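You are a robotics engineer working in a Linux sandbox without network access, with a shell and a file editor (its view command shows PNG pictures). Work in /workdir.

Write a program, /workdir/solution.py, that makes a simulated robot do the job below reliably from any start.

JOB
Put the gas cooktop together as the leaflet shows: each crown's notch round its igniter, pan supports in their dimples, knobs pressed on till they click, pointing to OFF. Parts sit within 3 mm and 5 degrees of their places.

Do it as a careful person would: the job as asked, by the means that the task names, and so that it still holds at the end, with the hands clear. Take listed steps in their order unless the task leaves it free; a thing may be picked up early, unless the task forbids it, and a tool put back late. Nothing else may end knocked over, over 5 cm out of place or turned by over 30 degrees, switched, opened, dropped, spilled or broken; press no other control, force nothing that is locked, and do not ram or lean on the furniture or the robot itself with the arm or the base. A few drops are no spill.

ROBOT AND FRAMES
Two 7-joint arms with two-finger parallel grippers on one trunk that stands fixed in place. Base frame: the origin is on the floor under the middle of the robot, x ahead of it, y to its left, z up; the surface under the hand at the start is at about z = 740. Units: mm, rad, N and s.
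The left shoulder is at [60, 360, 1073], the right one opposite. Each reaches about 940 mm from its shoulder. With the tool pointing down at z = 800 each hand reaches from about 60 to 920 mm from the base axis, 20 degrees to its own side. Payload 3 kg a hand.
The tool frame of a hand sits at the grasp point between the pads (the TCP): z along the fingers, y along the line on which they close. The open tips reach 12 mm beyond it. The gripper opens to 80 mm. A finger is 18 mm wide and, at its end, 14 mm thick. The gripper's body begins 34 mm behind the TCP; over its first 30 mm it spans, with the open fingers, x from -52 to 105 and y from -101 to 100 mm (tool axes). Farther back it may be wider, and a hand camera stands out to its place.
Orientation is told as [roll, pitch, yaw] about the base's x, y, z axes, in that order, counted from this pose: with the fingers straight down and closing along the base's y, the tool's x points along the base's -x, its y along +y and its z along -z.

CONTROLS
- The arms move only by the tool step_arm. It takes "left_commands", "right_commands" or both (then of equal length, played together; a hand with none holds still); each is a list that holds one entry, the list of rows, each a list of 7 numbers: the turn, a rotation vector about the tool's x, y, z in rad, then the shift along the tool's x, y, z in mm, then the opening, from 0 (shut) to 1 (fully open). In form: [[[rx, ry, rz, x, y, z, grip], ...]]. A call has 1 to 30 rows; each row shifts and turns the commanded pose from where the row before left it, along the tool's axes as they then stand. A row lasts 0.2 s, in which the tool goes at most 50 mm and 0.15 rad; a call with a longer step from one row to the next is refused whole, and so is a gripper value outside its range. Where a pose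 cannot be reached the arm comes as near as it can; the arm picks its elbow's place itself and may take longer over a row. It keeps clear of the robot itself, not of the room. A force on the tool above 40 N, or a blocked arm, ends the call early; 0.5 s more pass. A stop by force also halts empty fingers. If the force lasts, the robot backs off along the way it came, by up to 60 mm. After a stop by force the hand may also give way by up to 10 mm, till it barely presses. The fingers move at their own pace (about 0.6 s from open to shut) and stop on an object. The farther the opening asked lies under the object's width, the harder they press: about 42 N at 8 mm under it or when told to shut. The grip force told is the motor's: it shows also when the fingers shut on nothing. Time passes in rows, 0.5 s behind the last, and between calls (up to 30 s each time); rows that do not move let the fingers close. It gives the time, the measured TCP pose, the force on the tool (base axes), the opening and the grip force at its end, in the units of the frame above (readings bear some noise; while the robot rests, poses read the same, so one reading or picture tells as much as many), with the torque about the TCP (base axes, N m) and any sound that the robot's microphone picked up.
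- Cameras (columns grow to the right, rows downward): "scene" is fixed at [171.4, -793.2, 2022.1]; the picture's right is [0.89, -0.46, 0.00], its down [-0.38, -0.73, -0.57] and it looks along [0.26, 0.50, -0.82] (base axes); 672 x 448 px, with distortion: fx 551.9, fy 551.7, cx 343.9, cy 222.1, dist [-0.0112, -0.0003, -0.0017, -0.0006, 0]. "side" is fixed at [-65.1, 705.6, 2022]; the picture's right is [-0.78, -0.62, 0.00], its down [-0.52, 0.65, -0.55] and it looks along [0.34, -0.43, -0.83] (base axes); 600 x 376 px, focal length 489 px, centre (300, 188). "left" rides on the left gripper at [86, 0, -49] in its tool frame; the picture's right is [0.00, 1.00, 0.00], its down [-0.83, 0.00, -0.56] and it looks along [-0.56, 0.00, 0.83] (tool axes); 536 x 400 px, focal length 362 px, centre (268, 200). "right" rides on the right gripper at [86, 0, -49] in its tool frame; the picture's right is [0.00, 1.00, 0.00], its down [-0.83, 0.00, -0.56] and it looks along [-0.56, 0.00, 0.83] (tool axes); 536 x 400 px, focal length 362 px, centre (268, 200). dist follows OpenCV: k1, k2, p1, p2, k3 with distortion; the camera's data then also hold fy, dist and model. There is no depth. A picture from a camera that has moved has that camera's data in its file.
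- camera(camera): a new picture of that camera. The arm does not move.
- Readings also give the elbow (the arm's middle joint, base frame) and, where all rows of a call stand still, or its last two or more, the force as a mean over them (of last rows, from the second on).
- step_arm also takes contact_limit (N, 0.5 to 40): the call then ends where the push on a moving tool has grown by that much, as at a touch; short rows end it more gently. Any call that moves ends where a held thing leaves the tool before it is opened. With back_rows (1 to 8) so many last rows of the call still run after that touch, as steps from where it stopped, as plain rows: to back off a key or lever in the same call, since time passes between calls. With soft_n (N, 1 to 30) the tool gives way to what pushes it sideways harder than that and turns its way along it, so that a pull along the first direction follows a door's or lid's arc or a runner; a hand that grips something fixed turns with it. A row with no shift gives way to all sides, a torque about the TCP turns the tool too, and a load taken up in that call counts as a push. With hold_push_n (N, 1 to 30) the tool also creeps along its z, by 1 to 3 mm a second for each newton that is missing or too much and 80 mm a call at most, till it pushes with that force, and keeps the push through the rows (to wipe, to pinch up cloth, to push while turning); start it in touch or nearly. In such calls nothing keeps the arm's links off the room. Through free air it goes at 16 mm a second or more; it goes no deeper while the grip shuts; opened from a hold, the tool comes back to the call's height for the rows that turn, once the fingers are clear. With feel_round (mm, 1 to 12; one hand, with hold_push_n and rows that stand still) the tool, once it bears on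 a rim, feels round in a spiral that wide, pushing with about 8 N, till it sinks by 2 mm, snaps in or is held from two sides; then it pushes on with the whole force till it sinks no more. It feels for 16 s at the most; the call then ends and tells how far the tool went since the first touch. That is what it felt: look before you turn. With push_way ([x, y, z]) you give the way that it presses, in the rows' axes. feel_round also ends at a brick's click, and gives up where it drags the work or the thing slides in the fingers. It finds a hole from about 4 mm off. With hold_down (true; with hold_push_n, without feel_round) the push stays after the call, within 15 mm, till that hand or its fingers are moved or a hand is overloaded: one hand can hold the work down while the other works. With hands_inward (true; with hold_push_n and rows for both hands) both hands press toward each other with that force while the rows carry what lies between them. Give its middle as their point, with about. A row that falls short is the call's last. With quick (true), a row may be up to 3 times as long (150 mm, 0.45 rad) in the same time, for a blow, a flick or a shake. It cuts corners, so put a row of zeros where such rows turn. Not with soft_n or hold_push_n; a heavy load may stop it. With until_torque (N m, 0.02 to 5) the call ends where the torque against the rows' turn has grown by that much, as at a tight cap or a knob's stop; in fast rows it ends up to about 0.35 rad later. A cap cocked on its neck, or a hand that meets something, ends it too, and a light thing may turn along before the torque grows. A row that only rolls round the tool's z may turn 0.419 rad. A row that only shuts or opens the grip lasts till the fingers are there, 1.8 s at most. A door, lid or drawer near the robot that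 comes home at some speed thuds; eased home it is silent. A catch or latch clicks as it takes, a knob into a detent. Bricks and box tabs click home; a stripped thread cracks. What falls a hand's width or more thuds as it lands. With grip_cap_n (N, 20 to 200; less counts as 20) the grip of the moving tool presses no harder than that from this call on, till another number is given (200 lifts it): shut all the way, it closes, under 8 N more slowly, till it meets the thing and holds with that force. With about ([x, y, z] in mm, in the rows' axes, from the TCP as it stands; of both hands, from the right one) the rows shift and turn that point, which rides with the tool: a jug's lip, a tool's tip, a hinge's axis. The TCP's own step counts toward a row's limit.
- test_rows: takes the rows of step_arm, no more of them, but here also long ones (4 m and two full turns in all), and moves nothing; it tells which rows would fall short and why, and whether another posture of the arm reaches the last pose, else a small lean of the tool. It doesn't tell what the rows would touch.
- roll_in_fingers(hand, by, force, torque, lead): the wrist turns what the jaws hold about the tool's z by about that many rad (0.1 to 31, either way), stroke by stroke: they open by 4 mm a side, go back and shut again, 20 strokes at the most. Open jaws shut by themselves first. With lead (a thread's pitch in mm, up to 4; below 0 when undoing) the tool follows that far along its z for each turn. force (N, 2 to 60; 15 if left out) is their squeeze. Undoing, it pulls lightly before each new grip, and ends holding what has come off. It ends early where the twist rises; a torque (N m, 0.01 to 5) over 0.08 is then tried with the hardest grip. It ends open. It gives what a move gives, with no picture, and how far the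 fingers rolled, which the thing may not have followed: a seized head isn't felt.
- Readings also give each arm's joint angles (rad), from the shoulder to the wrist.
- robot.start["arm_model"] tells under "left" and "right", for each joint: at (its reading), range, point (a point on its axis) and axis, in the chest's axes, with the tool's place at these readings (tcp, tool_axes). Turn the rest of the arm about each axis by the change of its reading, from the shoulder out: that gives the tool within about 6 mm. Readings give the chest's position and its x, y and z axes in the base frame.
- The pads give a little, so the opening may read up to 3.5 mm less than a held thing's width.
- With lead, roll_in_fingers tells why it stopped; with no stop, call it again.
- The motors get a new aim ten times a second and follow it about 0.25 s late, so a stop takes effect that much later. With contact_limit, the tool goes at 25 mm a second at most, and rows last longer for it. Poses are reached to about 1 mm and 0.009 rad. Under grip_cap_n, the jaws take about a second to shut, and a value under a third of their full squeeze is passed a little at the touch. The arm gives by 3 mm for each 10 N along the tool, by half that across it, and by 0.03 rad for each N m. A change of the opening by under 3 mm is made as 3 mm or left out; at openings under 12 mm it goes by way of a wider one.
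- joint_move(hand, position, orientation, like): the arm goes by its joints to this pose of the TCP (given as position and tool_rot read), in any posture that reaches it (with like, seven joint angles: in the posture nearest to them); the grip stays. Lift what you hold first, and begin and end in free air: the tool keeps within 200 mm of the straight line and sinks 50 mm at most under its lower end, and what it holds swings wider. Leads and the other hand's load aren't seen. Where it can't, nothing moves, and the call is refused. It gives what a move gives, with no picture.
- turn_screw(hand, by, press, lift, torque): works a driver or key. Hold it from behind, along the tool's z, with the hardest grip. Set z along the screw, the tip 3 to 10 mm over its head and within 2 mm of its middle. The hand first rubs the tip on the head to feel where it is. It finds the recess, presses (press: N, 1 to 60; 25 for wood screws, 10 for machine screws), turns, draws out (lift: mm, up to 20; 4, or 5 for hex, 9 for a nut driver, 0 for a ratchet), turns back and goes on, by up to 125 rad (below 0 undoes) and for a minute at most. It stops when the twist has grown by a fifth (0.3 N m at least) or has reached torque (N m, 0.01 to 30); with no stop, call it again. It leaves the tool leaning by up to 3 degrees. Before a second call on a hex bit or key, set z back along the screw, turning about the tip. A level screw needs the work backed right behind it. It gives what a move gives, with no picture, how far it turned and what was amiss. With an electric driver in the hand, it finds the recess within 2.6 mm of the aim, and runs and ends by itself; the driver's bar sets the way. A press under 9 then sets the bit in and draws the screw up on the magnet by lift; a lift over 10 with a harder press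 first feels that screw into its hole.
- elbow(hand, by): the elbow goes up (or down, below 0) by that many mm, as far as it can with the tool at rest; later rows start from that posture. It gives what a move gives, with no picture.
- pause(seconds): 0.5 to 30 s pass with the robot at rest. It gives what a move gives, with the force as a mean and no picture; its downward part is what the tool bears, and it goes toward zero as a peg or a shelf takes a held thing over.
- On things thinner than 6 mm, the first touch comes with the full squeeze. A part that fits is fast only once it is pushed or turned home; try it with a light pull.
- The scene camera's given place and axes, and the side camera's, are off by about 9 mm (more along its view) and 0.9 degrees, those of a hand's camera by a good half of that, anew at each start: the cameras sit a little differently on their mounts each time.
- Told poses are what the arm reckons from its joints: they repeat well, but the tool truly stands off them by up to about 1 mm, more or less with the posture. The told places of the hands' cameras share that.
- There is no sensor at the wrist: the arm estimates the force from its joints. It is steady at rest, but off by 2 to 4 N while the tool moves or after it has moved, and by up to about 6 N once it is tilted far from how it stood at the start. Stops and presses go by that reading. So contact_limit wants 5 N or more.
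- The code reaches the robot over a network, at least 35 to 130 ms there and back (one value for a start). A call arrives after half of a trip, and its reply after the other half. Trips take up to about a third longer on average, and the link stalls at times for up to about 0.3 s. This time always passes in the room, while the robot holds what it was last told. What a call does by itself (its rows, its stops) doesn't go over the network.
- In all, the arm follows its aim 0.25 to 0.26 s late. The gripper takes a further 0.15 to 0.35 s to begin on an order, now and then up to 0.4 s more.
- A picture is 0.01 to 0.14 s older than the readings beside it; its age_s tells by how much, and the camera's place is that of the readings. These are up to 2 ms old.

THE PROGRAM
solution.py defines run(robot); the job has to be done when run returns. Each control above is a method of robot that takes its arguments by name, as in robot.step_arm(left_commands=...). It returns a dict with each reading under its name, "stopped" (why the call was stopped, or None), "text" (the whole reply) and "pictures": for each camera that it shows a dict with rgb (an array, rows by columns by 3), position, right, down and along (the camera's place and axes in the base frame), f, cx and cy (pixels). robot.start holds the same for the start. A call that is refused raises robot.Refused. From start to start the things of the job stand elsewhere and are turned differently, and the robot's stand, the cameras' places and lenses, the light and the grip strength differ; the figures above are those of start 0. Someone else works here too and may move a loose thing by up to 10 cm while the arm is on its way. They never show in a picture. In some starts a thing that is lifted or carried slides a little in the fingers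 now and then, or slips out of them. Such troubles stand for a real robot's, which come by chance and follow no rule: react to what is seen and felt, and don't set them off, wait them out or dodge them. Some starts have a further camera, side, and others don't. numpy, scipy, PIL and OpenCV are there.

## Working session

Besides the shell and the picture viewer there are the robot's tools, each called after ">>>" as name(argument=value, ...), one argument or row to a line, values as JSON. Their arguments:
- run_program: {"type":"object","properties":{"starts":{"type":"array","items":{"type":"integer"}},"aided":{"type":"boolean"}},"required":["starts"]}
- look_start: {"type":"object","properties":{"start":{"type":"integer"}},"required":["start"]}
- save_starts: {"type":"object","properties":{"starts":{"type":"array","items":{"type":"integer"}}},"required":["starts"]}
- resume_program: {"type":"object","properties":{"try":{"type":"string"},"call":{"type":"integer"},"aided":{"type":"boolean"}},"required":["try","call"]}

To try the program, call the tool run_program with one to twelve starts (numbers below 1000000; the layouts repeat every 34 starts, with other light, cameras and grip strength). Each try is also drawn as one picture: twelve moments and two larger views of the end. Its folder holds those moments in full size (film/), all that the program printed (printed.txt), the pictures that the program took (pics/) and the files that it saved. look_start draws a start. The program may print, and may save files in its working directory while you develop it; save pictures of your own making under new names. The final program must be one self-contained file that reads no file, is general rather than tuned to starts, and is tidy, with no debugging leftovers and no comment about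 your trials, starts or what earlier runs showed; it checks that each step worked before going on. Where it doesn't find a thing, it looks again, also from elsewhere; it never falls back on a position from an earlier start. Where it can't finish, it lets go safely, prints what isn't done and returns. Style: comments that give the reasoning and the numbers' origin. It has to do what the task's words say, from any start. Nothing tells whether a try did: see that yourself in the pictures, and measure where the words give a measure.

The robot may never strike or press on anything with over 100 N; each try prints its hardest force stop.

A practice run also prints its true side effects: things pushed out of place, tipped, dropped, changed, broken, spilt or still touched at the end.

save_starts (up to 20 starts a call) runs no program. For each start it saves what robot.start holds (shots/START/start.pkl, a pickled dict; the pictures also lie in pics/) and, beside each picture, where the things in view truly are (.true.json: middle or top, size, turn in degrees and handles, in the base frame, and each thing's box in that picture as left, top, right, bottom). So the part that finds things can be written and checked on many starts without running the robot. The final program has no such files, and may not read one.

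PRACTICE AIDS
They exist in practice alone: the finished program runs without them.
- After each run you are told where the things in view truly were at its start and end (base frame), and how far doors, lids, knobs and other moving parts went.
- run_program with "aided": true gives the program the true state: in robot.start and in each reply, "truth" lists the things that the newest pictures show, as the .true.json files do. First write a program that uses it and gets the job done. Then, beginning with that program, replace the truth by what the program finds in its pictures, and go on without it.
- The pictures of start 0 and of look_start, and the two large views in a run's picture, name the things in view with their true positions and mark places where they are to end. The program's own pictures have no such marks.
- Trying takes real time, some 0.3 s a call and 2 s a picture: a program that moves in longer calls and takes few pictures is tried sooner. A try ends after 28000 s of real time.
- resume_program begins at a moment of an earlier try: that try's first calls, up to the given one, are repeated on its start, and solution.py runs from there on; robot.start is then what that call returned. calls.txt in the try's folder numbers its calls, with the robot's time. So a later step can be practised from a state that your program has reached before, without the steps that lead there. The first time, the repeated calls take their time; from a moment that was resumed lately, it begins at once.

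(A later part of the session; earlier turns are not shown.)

```bash
cd /workdir && wc -l src/*.py && ls dev runs
```

```text
   77 src/00_head.py
  151 src/10_shapes.py
  280 src/20_view.py
  220 src/30_find.py
  201 src/40_arm.py
  122 src/50_room.py
  324 src/55_scene.py
  529 src/60_job.py
 1904 total
dev:
_all.py
ba.py
ba2.py
ba2_cam.npy
ba3.py
ba_cam.npy
ba_tool.npy
base.py
build.py
cal1.pkl
ck.pkl
ct.pkl
dbg.py
drops.py
ed.py
elb.py
ev.sh
exp1.py
exp2.py
exp3.py
exp4.py
exp5.py
geo.py
inject.py
lay.py
ld.py
lf.pkl
lib.py
maps.py
meas.py
mont.py
rims.py
seq.py
stats.py
t_dark.py
t_elbow.py
t_find.py
t_find2.py
t_flip.py
t_fore.py
t_knob.py
t_knob2.py
t_leaf.py
t_map.py
t_move.py
t_plan.py
t_ptr.py
t_round.py
t_shift.py
t_slide.py
t_why.py
tq.sh
tr.sh
trace.py
truth.pkl
twist.py
x_short.py
yaws.py

runs:
003_start1
004_start1
005_start1
006_start1
007_start1
009_start34
009_start35
009_start36
009_start37
009_start38
009_start39
009_start40
009_start41
009_start42
009_start43
009_start44
009_start45
010_start46
010_start47
010_start48
010_start49
010_start50
010_start51
010_start52
010_start53
010_start54
010_start55
010_start56
011_start57
011_start58
011_start59
011_start60
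011_start61
011_start62
011_start63
011_start64
011_start65
011_start66
011_start67
012_start1
013_start1
014_start4
015_start1
016_start1
017_start34
017_start37
017_start38
017_start39
017_start40
017_start41
018_start42
018_start43
018_start44
018_start45
018_start46
018_start47
018_start48
018_start49
018_start50
018_start51
018_start52
018_start53
019_start42
019_start46
020_start47
021_start54
021_start55
021_start56
021_start57
021_start58
021_start59
022_start2
023_start68
023_start69
023_start70
023_start71
023_start72
023_start73
023_start74
023_start75
023_start88
023_start89
023_start90
023_start98
024_start72
025_start100
025_start101
025_start104
025_start106
025_start91
025_start92
025_start93
025_start94
025_start95
025_start96
025_start97
025_start99
026_start110
026_start111
026_start112
026_start113
026_start114
026_start115
026_start116
026_start117
026_start118
026_start119
026_start125
026_start135
027_start110
027_start111
027_start112
027_start120
027_start121
027_start122
027_start123
027_start124
027_start126
027_start127
027_start128
027_start129
```

```bash
cd /workdir && cat src/00_head.py src/10_shapes.py src/20_view.py
```

```text
"""Assemble the gas cooktop in the leaflet's order: crowns, caps, pan supports, seals, knobs.

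Everything is measured with the two hand cameras, by fitting the known shapes of the
things to the edges in the pictures.  The printed plate of the cooktop doubles as the
target on which each camera's mount is calibrated.  A part is looked at again just before
it is gripped, in the fingers just before it is set down, and once more on its seat.

Lengths are in mm and angles in rad.  The sizes of the things and of the hand were
measured in close-up pictures; heights of a thing count from its underside.
"""
from dataclasses import dataclass, field, replace
from functools import cached_property, lru_cache
from itertools import islice, product

import cv2
import numpy as np
from scipy.ndimage import gaussian_filter1d, map_coordinates, maximum_filter
from scipy.spatial.transform import Rotation

UP = np.array([0.0, 0.0, 1.0])
TABLE_Z = 740.0
PLATE_Z = TABLE_Z + 50.0        # the steel plate lies on a slab of worktop


# ---------------------------------------------------------------------------- poses

def turn(vector):
    return Rotation.from_rotvec(vector).as_matrix()


def wrap(angle, period=2 * np.pi):
    return (angle + period / 2) % period - period / 2


def unit(vector):
    return vector / np.linalg.norm(vector)


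def heading(angle):
    return np.array([np.cos(angle), np.sin(angle), 0.0])


@dataclass
class Pose:
    """Where a frame stands: its origin, and its axes as columns."""
    p: np.ndarray
    R: np.ndarray

    @staticmethod
    def level(x, y, z, yaw=0.0):
        return Pose(np.array([x, y, z], float), turn(yaw * UP))

    def __call__(self, points):
        return np.asarray(points, float) @ self.R.T + self.p

    def __mul__(self, inner):
        return Pose(self(inner.p), self.R @ inner.R)

    def inverse(self):
        return Pose(-self.p @ self.R, self.R.T)

    def shifted(self, shift):
        return Pose(self.p + shift, self.R)

    def moved(self, step, frame):
        """Shifted by step[:3] along the frame's axes and turned by step[3:] about them."""
        return frame * Pose(np.asarray(step[:3], float), turn(step[3:])) * frame.inverse() * self

    @property
    def yaw(self):
        return np.arctan2(self.R[1, 0], self.R[0, 0])

    @property
    def tilt(self):
        return np.arccos(np.clip(self.R[2, 2], -1, 1))


# ---------------------------------------------------------------------------- shapes

# How a piece's outline shows: the mix of R, G and B that rises on the way out of it.
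# Grey metal may be lighter or darker than what is behind it, so any change counts there.
DARK, LIGHT, BRASS, RED, PAPER, ANY = range(6)
EDGE_MIX = np.array([[1 / 3, 1 / 3, 1 / 3], [-1 / 3, -1 / 3, -1 / 3], [-0.3, 0, 1], [-1, 1, 0],
                     [1, 0, -1], [0, 0, 0]])


@dataclass
class Piece:
    """A convex piece of a thing.

    Solid pieces (face 0) merge into one silhouette.  The others are flat marks, which show
    from above (face 1) or from below (face -1).
    """
    points: np.ndarray
    edge: int
    face: int = 0


def lathe(profile, at=(0, 0), sides=48):
    """Points of a body of revolution with these (radius, height) rims."""
    angles = np.arange(sides) * 2 * np.pi / sides
    return np.array([[at[0] + r * np.cos(a), at[1] + r * np.sin(a), z]
                     for r, z in profile for a in angles])


def box(xs, ys, zs):
    return np.array(list(product(xs, ys, zs)), float)


def bar(*spans):
    """Corners of a box whose edges are bevelled by 1 mm."""
    return np.vstack([box(*[np.add(span, (0, 0) if axis == face else (1, -1))
                            for axis, span in enumerate(spans)]) for face in range(3)])


def quarters(points):
    return [points @ turn(k * np.pi / 2 * UP).T for k in range(4)]


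# The cooktop's frame lies on the plate in the middle of the small burner, with x away from
# the robot and y toward the large burner.  The igniters stand on the -x side of their cups
# and the OFF dots on the +x side of their spindles.
BURNERS = {"large": (0.0, 195.0), "small": (0.0, 0.0)}
DISC_RADIUS = {"large": 50.8, "small": 41.8}
SPINDLES = [(55.0, -143.0), (-55.0, -143.0)]
SPINDLE_HEIGHT = 24.4
CUP_HEIGHT = 12.0
FOOT_SPAN = 86.0                # dimples, and the supports' feet, lie this far out in x and y
SLAB = ((-163.0, 163.0), (-208.0, 318.0), (-50.0, -1.0))
# The slab is fixed to the table, which stands in a corner of the room with a carton at its back.
TABLE = ((-220.0, 630.0), (-595.0, 705.0))
CARTON = ((390.0, 630.0), (370.0, 650.0), (-50.0, 52.0))
WALLS = (670.0, 770.0)
FLAME = np.array([[8.2, 0, 0], [-3, 5, 0], [-8.2, 2.5, 0], [-8.2, -2.5, 0], [-3, -5, 0]])

DISCS = [Piece(lathe([(DISC_RADIUS[size], 0)], at), DARK, 1) for size, at in BURNERS.items()]
COOKTOP = DISCS + [Piece(box((-144.6, 144.6), (-189.6, 299.6), (0,)), ANY, 1)]
for spindle in SPINDLES:
    COOKTOP += [Piece(lathe([(2.9, 0)], np.add(spindle, (25, 0)), 16), DARK, 1),
                Piece(FLAME + (spindle[0], spindle[1] - 28, 0), DARK, 1),
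                Piece(lathe([(3, 0), (3, SPINDLE_HEIGHT - 1.2), (1.9, SPINDLE_HEIGHT)], spindle, 16),
                      BRASS)]

# The leaflet is an A3 board that leans back on a prop; its frame lies in the middle of its
# lower edge, with x toward the prop.
LEAFLET_TOP = np.array([152.0, 0.0, 264.0])
LEAFLET_BASE = ((0.0, 197.0), (-212.0, 212.0), (0.0, 3.0))
LEAFLET_PROP = ((140.0, 197.0), (-140.0, 140.0), (0.0, 200.0))
LEAFLET = [Piece(np.array([k * LEAFLET_TOP + (0, y, 0) for k in (0, 1) for y in (-210, 210)]), PAPER)]


@dataclass(eq=False)
class Kind:
    """A kind of loose part.  A crown's notch and a knob's pointer lie on its +x side."""
    name: str
    family: str
    radius: float
    height: float
    top_radius: float
    rim_height: float           # of the middle of the side that the pads bear on
    grip_width: float
    grip_height: float          # of the TCP over the underside, with the tool upright
    seat_height: float          # of the underside over the plate, when the part is home
    shape: list
    mark: np.ndarray = None     # three sides of the notch or the pointer, on the top

    @property
    def middle(self):
        return self.rim_height * UP

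    @cached_property
    def corners(self):
        return np.vstack([piece.points for piece in self.shape])

    def resting(self, axes, point):
        """The pose with these axes whose middle is over the point, and its lowest corner level with it."""
        return Pose(point - axes @ self.middle * (1, 1, 0) - (self.corners @ axes[2]).min() * UP, axes)

    @property
    def marked_shape(self):
        if self.mark is None:
            return self.shape
        return self.shape + [Piece(self.mark, LIGHT if self.family == "knob" else ANY, 1)]


def crown(size, radius, notch_radius, notch_angle):
    # A ring on a neck that goes into the cup; the cap's spigot goes into the recess on top.
    top = radius - 1
    notch = [r * heading(side * notch_angle) + 22 * UP
             for r, side in ((top, 1), (notch_radius, 1), (notch_radius, -1), (top, -1))]
    return Kind(size + " crown", "crown", radius, 22.0, top, 15.0, 2 * radius - 1, 20.5, 3.0,
                [Piece(lathe([(radius, 8.5), (radius, 21), (top, 22)]), ANY),
                 Piece(lathe([(14, 0), (14, 8.5)]), ANY),
                 Piece(lathe([(16.2, 22)]), ANY, 1),
                 Piece(lathe([(9, 17)]), ANY, 1),
                 Piece(lathe([(12.6, 0)]), ANY, -1),
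                 Piece(lathe([(8.8, 0)]), ANY, -1)], np.array(notch))


def cap(size, radius):
    # A slightly domed disc on a spigot.
    return Kind(size + " cap", "cap", radius, 10.0, radius, 7.5, 2 * radius - 1, 15.5, 20.0,
                [Piece(lathe([(radius, 5), (radius, 10), (radius - 3, 11)]), DARK),
                 Piece(lathe([(14, 0), (14, 5)]), DARK)])


CROWNS = {"large": crown("large", 35.0, 26.0, 0.24), "small": crown("small", 26.0, 19.6, 0.32)}
CAPS = {"large": cap("large", 36.0), "small": cap("small", 27.0)}
# A rubber ring whose top has a bevelled edge and whose hole is countersunk underneath.
SEAL = Kind("spindle seal", "seal", 11.9, 9.0, 11.4, 4.5, 22.0, 14.0, 0.0,
            [Piece(lathe([(11.9, 0.2), (11.9, 8), (10.9, 9)]), RED),
             Piece(lathe([(3.4, 9)], sides=24), DARK, 1),
             Piece(lathe([(3.4, 1.2)], sides=24), DARK, -1)])
KNOB = Kind("knob", "knob", 19.0, 26.0, 16.4, 14.0, 33.5, 23.0, 2.0,
            [Piece(lathe([(17, 4), (17, 24.8), (15.8, 26)]), DARK),
             Piece(lathe([(18.9, 0), (18.9, 3.2), (17, 4.5)]), DARK)],
            np.array([[15.6, 1.8, 26.5], [2, 1.8, 26.5], [2, -1.8, 26.5], [15.6, -1.8, 26.5]]))
# A square frame on four feet; from the middle of each side a post carries a bar that points
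# inward and bears the pan.
SUPPORT = Kind("pan support", "support", 128.0, 44.0, 86.0, 39.0, 4.7, 46.5, 0.0,
               [Piece(points, DARK) for one in (bar((83, 89), (-89, 89), (14.6, 22)),
                                                bar((28.4, 87), (-2.5, 2.5), (34.4, 44)),
                                                bar((83.5, 88.5), (-2.5, 2.5), (19, 44)),
                                                lathe([(3, 0), (4.4, 1.5), (4.4, 15.5)], (86, 86), 12))
                for points in quarters(one)])
ROUND_KINDS = [*CROWNS.values(), *CAPS.values(), SEAL, KNOB]


# ---------------------------------------------------------------------------- pictures

# The hand camera's nominal place in the tool frame; it looks 34 degrees off the fingers.
CAMERA_TILT = np.arctan2(0.5628, 0.8266)
CAMERA_IN_TOOL = Pose(np.array([85.7, 0.0, -49.2]),
                      turn([0, -CAMERA_TILT, 0]) @ turn(np.pi / 2 * UP))


def finger_pieces(opening):
    """Corners of both fingers in the tool frame: the pad, and the shank that slants outward."""
    inner = opening / 2
    pad = box((-9.5, 9.5), (inner - 1, inner + 15), (-5.5, 12.5))
    shank = np.vstack([box((-10, 10), (inner + 8, inner + 15), (-5,)),
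                       box((-12, 12), (inner + 14, inner + 27), (-20, -36))])
    return [points * (1, side, 1) for points in (pad, shank) for side in (1, -1)]


def sample(image, pixels):
    return np.stack([map_coordinates(layer, [pixels[..., 1], pixels[..., 0]], order=1, mode="nearest")
                     for layer in image.transpose(2, 0, 1)], axis=-1)


class View:
    """A picture of a hand camera, with the pose of the tool that it was taken from."""

    def __init__(self, picture, tcp, opening, mount):
        rgb = picture["rgb"].astype(np.float32)
        # The root brings out edges in the hand's shadow, and leaves those in mid-grey as they are.
        self.levels = 2 * np.sqrt(110 * (rgb + 6))
        # Logarithms make contrasts independent of the exposure.  Layers: brightness,
        # red over green, blue over red.
        red, green, blue = np.log(cv2.GaussianBlur(rgb, (0, 0), 0.7) + 8).transpose(2, 0, 1)
        self.tones = np.dstack([(red + green + blue) / 3, red - green, blue - red])
        self.focal = picture["f"]
        self.centre = np.array([picture["cx"], picture["cy"]]) - 0.5
        # The camera's axes are told with more digits than the tool's.
        axes = np.column_stack([picture["right"], picture["down"], picture["along"]])
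        self.tool = Pose(np.array(tcp, float),
                         Rotation.from_matrix(axes).as_matrix() @ CAMERA_IN_TOOL.R.T)
        self.opening = opening
        self.set_mount(mount)

    def set_mount(self, mount):
        """mount: the camera's shift and turn from its nominal place, in its own axes."""
        self.camera = self.tool * CAMERA_IN_TOOL * Pose(mount[:3], turn(mount[3:]))
        self.open = np.zeros(self.levels.shape[:2], np.uint8)
        self.open[3:-3, 3:-3] = 1
        for piece in finger_pieces(self.opening):
            self.cover(self.tool(piece), self.open, margin=4)

    def project(self, points):
        local = (points - self.camera.p) @ self.camera.R
        return self.centre + self.focal * local[..., :2] / np.maximum(local[..., 2:], 1.0)

    def hull(self, points):
        return cv2.convexHull(np.clip(self.project(points), -5000, 5000).astype(np.float32))

    def cover(self, points, mask, margin=0):
        """Clear the mask where a convex body with these corners shows."""
        hull = np.round(self.hull(points)).astype(np.int32)
        cv2.fillConvexPoly(mask, hull, 0)
        if margin:
            cv2.polylines(mask, [hull], True, 0, 2 * margin)

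    def open_except(self, bodies):
        mask = self.open.copy()
        for body in bodies:
            self.cover(body, mask, margin=2)
        return mask

    def shows(self, pixels, mask=None):
        mask = self.open if mask is None else mask
        column, row = np.round(pixels[..., 0]).astype(int), np.round(pixels[..., 1]).astype(int)
        return mask[np.clip(row, 0, mask.shape[0] - 1), np.clip(column, 0, mask.shape[1] - 1)] > 0

    def tones_at(self, points, mask=None):
        """The tones where these points show, NaN where they don't."""
        pixels = self.project(points)
        return np.where(self.shows(pixels, mask)[..., None], sample(self.tones, pixels), np.nan)

    def aim(self, z):
        """The point at this height that shows in the middle of the picture."""
        along = self.camera.R[:, 2]
        return self.camera.p + along * (z - self.camera.p[2]) / along[2]

    def scale_at(self, point):
        """Millimetres per pixel."""
        return np.linalg.norm(point - self.camera.p) / self.focal


class Grid:
    """A raster over a level rectangle, onto which pictures are laid out as maps."""

    def __init__(self, xs, ys, cell):
        self.cell = cell
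        self.x, self.y = np.meshgrid(np.arange(*xs, cell), np.arange(*ys, cell), indexing="ij")

    @staticmethod
    def around(point, reach, cell):
        return Grid((point[0] - reach, point[0] + reach), (point[1] - reach, point[1] + reach), cell)

    def lay_out(self, view, image, z, mask=None):
        """The image on the plane at height z, and where the view shows that plane."""
        pixels = view.project(np.dstack([self.x, self.y, np.full_like(self.x, z, float)]))
        pixels = np.clip(pixels, -9, 9999).astype(np.float32)
        laid = cv2.remap(image, pixels, None, cv2.INTER_LINEAR, borderMode=cv2.BORDER_REPLICATE)
        return laid, view.shows(pixels, mask)

    def peaks(self, score, least, apart, most):
        score = np.nan_to_num(score, nan=-np.inf)
        size = int(2 * apart / self.cell) + 1
        rows, columns = np.nonzero((score == maximum_filter(score, size)) & (score > least))
        order = np.argsort(-score[rows, columns])[:most]
        return list(zip(rows[order], columns[order]))

    def point(self, cell, z):
        return np.array([self.x[cell], self.y[cell], z])

    def offsets(self, radius):
        """x and y of the cells of a square filter."""
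        steps = np.arange(-np.ceil(radius / self.cell), np.ceil(radius / self.cell) + 1) * self.cell
        return np.meshgrid(steps, steps, indexing="ij")

    def ring(self, inner, outer):
        distance = np.hypot(*self.offsets(outer))
        return (distance >= inner) & (distance <= outer)


def mean_under(kernel, image, shown):
    """The weighted mean of the shown cells under the kernel; NaN where most of it isn't shown."""
    kernel = np.float32(kernel / np.abs(kernel).sum())
    total, share = (cv2.filter2D(np.float32(layer), -1, weights, borderType=cv2.BORDER_CONSTANT)
                    for layer, weights in ((image * shown, kernel), (shown, np.abs(kernel))))
    return np.where(share > 0.45, total / np.maximum(share, 0.45), np.nan)


# ---------------------------------------------------------------------------- fitting shapes

def outline(view, shape, pose, mask):
    """Points about 3 pixels apart on a shape's outline: place, pixel, outward normal, edge."""
    corners = [pose(piece.points) for piece in shape]
    found = []
    for piece, points in zip(shape, corners):
        sight = points - view.camera.p
        if (sight @ view.camera.R[:, 2]).max() < 20 or piece.face * sight[0] @ pose.R[:, 2] > 0:
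            continue
        ring = points[cv2.convexHull(view.project(points).astype(np.float32), returnPoints=False)[:, 0]]
        sides = np.roll(ring, -1, axis=0) - ring
        lengths = np.linalg.norm(sides, axis=1)
        ends = np.cumsum(lengths)
        step = max(3 * view.scale_at(ring.mean(axis=0)), ends[-1] / 200)
        along = np.linspace(0, ends[-1], max(int(ends[-1] / step), 10), endpoint=False) + 1e-3
        side = np.searchsorted(ends, along)
        direction = sides[side] / lengths[side, None]
        places = ring[side] + direction * (along - ends[side] + lengths[side])[:, None]
        pixels = view.project(places)
        tangent = view.project(places + 0.1 * direction) - pixels
        normals = tangent[:, ::-1] * (1, -1) / (np.linalg.norm(tangent, axis=1, keepdims=True) + 1e-9)
        keep = view.shows(pixels + 2 * normals, mask) & view.shows(pixels - 2 * normals, mask)
        if not piece.face and keep.any():
            clear = np.ones_like(view.open)
            for other, other_points in zip(shape, corners):
                if not other.face and other is not piece:
                    view.cover(other_points, clear)
            keep &= view.shows(pixels + 1.5 * normals, clear)
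        found.append(np.column_stack([places, pixels, normals, np.full(len(side), piece.edge)])[keep])
    found = np.vstack(found) if found else np.zeros((0, 8))
    return found[:, :3], found[:, 3:5], found[:, 5:7], found[:, 7].astype(int)


@dataclass
class Edges:
    """Edges found across an outline."""
    places: np.ndarray
    pull: np.ndarray            # pixels that the outline moves outward per mm of each axis
    gap: np.ndarray             # pixels from the outline out to the edge
    weight: np.ndarray          # 0 where no edge shows, 1 for a clear one

    def slopes(self, frame):
        """How the outline answers shifts along the frame's axes and turns about them."""
        return np.hstack([self.pull @ frame.R, np.cross(self.places - frame.p, self.pull) @ frame.R])


def find_edges(view, shape, pose, reach, mask=None):
    """The strongest edge within reach (pixels) of each point of the shape's outline."""
    places, pixels, normals, edge = outline(view, shape, pose, mask)
    offsets = np.arange(-reach - 2, reach + 2.01, 0.5)
    profiles = sample(view.levels, pixels[:, None] + normals[:, None] * offsets[:, None])
    rise = 2 * gaussian_filter1d(profiles, 1.4, axis=1, order=1, mode="nearest")
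    strength = np.where((edge == ANY)[:, None], np.sqrt((rise ** 2).mean(axis=2)),
                        np.einsum("nok,nk->no", rise, EDGE_MIX[edge]))
    middle, before, after = strength[:, 1:-1], strength[:, :-2], strength[:, 2:]
    offsets = offsets[1:-1]
    is_peak = (middle >= before) & (middle > after) & (np.abs(offsets) <= reach)
    # Of two like edges the nearer one is the likelier.
    merit = np.where(is_peak, np.maximum(middle, 0), 0) * (1 - 0.5 * (offsets / reach) ** 2).clip(0)
    best = (np.arange(len(merit)), merit.argmax(axis=1))
    bend = np.minimum(before[best] - 2 * middle[best] + after[best], -1e-6)
    gap = offsets[best[1]] + np.clip(0.25 * (before[best] - after[best]) / bend, -0.25, 0.25)
    # Grain gives slopes of 1 to 2 grey levels per pixel.
    weight = np.where(merit[best] > 0, np.clip((middle[best] - 1.5) / 4, 0, 1), 0)
    pull = np.column_stack([((view.project(places + 0.1 * axis) - pixels) * normals).sum(axis=1) / 0.1
                            for axis in np.eye(3)])
    return Edges(places, pull, gap, weight)


def solve_step(slopes, gap, weight, so_far, spread, tolerance):
    """Least squares that gives up on far edges; the unknowns stay near zero by their spread."""
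    step = np.zeros(len(spread))
    scaled = slopes * spread
    for width in (3 * tolerance, 2 * tolerance, tolerance, tolerance):
        miss = gap - slopes @ step
        trust = weight / (1 + (miss / width) ** 2) ** 2
        normal = scaled.T @ (scaled * trust[:, None]) + np.eye(len(spread))
        step = spread * np.linalg.solve(normal, scaled.T @ (trust * gap) - so_far / spread)
    return step


@dataclass
class Fit:
    pose: Pose
    match: float                # share of the visible outline that lies on an edge
    count: int                  # visible points of the outline


def fit_shape(views, shape, pose, spread, reach, frame=None, screens=()):
    """Move a shape onto its edges.

    spread: how far the shifts along and the turns about the frame's axes may be off.
    reach: how far off the outline may be at first, in mm.
    screens: the corners of convex bodies that hide what is behind them.
    """
    frame = frame or Pose(pose.p, np.eye(3))
    spread = np.maximum(np.array(spread, float), 1e-6)
    reach = max(reach / views[0].scale_at(frame.p), 2.0)
    masks = [view.open_except(screens) for view in views]
    total = np.zeros(6)
    for width in (reach, reach, max(reach / 2, 2), max(reach / 4, 2), 2):
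        edges = [find_edges(view, shape, pose.moved(total, frame), width, mask)
                 for view, mask in zip(views, masks)]
        slopes = np.vstack([edge.slopes(frame.shifted(frame.R @ total[:3])) for edge in edges])
        gap, weight = np.hstack([(edge.gap, edge.weight) for edge in edges])
        step = solve_step(slopes, gap, weight, total, spread, max(width / 3, 0.7))
        total += step
    on_edge = weight * (np.abs(gap - slopes @ step) < 1.0)
    return Fit(pose.moved(total, frame), on_edge.sum() / max(len(on_edge), 1), len(on_edge))


def calibrate(views, mount, cooktop):
    """One camera's mount and the cooktop's pose, from views of the plate with the wrist turned.

    The mount is off by several mm and about 0.01 rad.  Each view also gets a small error of
    its own, since the told pose of the tool is off by up to 1 mm with the arm's posture.
    """
    spread = np.r_[[6.0] * 3, [0.012] * 3, 20, 20, 0.5, 1e-6, 1e-6, 0.05,
                   np.tile([0.4] * 3 + [0.002] * 3, len(views))]
    total = np.r_[mount, np.zeros(len(spread) - 6)]
    frame = Pose(cooktop.p, np.eye(3))
    for shape, reach in ((DISCS, 16), (DISCS, 10), (DISCS, 5), (COOKTOP, 2.5), (COOKTOP, 1), (COOKTOP, 0)):
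        rows, gaps, weights = [], [], []
        for k, view in enumerate(views):
            own = slice(12 + 6 * k, 18 + 6 * k)
            view.set_mount(total[:6] + total[own])
            width = max(reach / view.scale_at(cooktop.p), 2.0)
            edges = find_edges(view, shape, cooktop.moved(total[6:12], frame), width)
            slopes = np.zeros((len(edges.gap), len(spread)))
            slopes[:, :6] = slopes[:, own] = -edges.slopes(view.camera)
            slopes[:, 6:12] = edges.slopes(frame)
            rows.append(slopes)
            gaps.append(edges.gap)
            weights.append(edges.weight)
        rows, gaps, weights = np.vstack(rows), np.concatenate(gaps), np.concatenate(weights)
        step = solve_step(rows, gaps, weights, total, spread, max(reach / 2, 0.7))
        total += step
    for view in views:
        view.set_mount(total[:6])
    on_edge = weights * (np.abs(gaps - rows @ step) < 1.0)
    return total[:6], Fit(cooktop.moved(total[6:12], frame), on_edge.mean(), len(on_edge))
```

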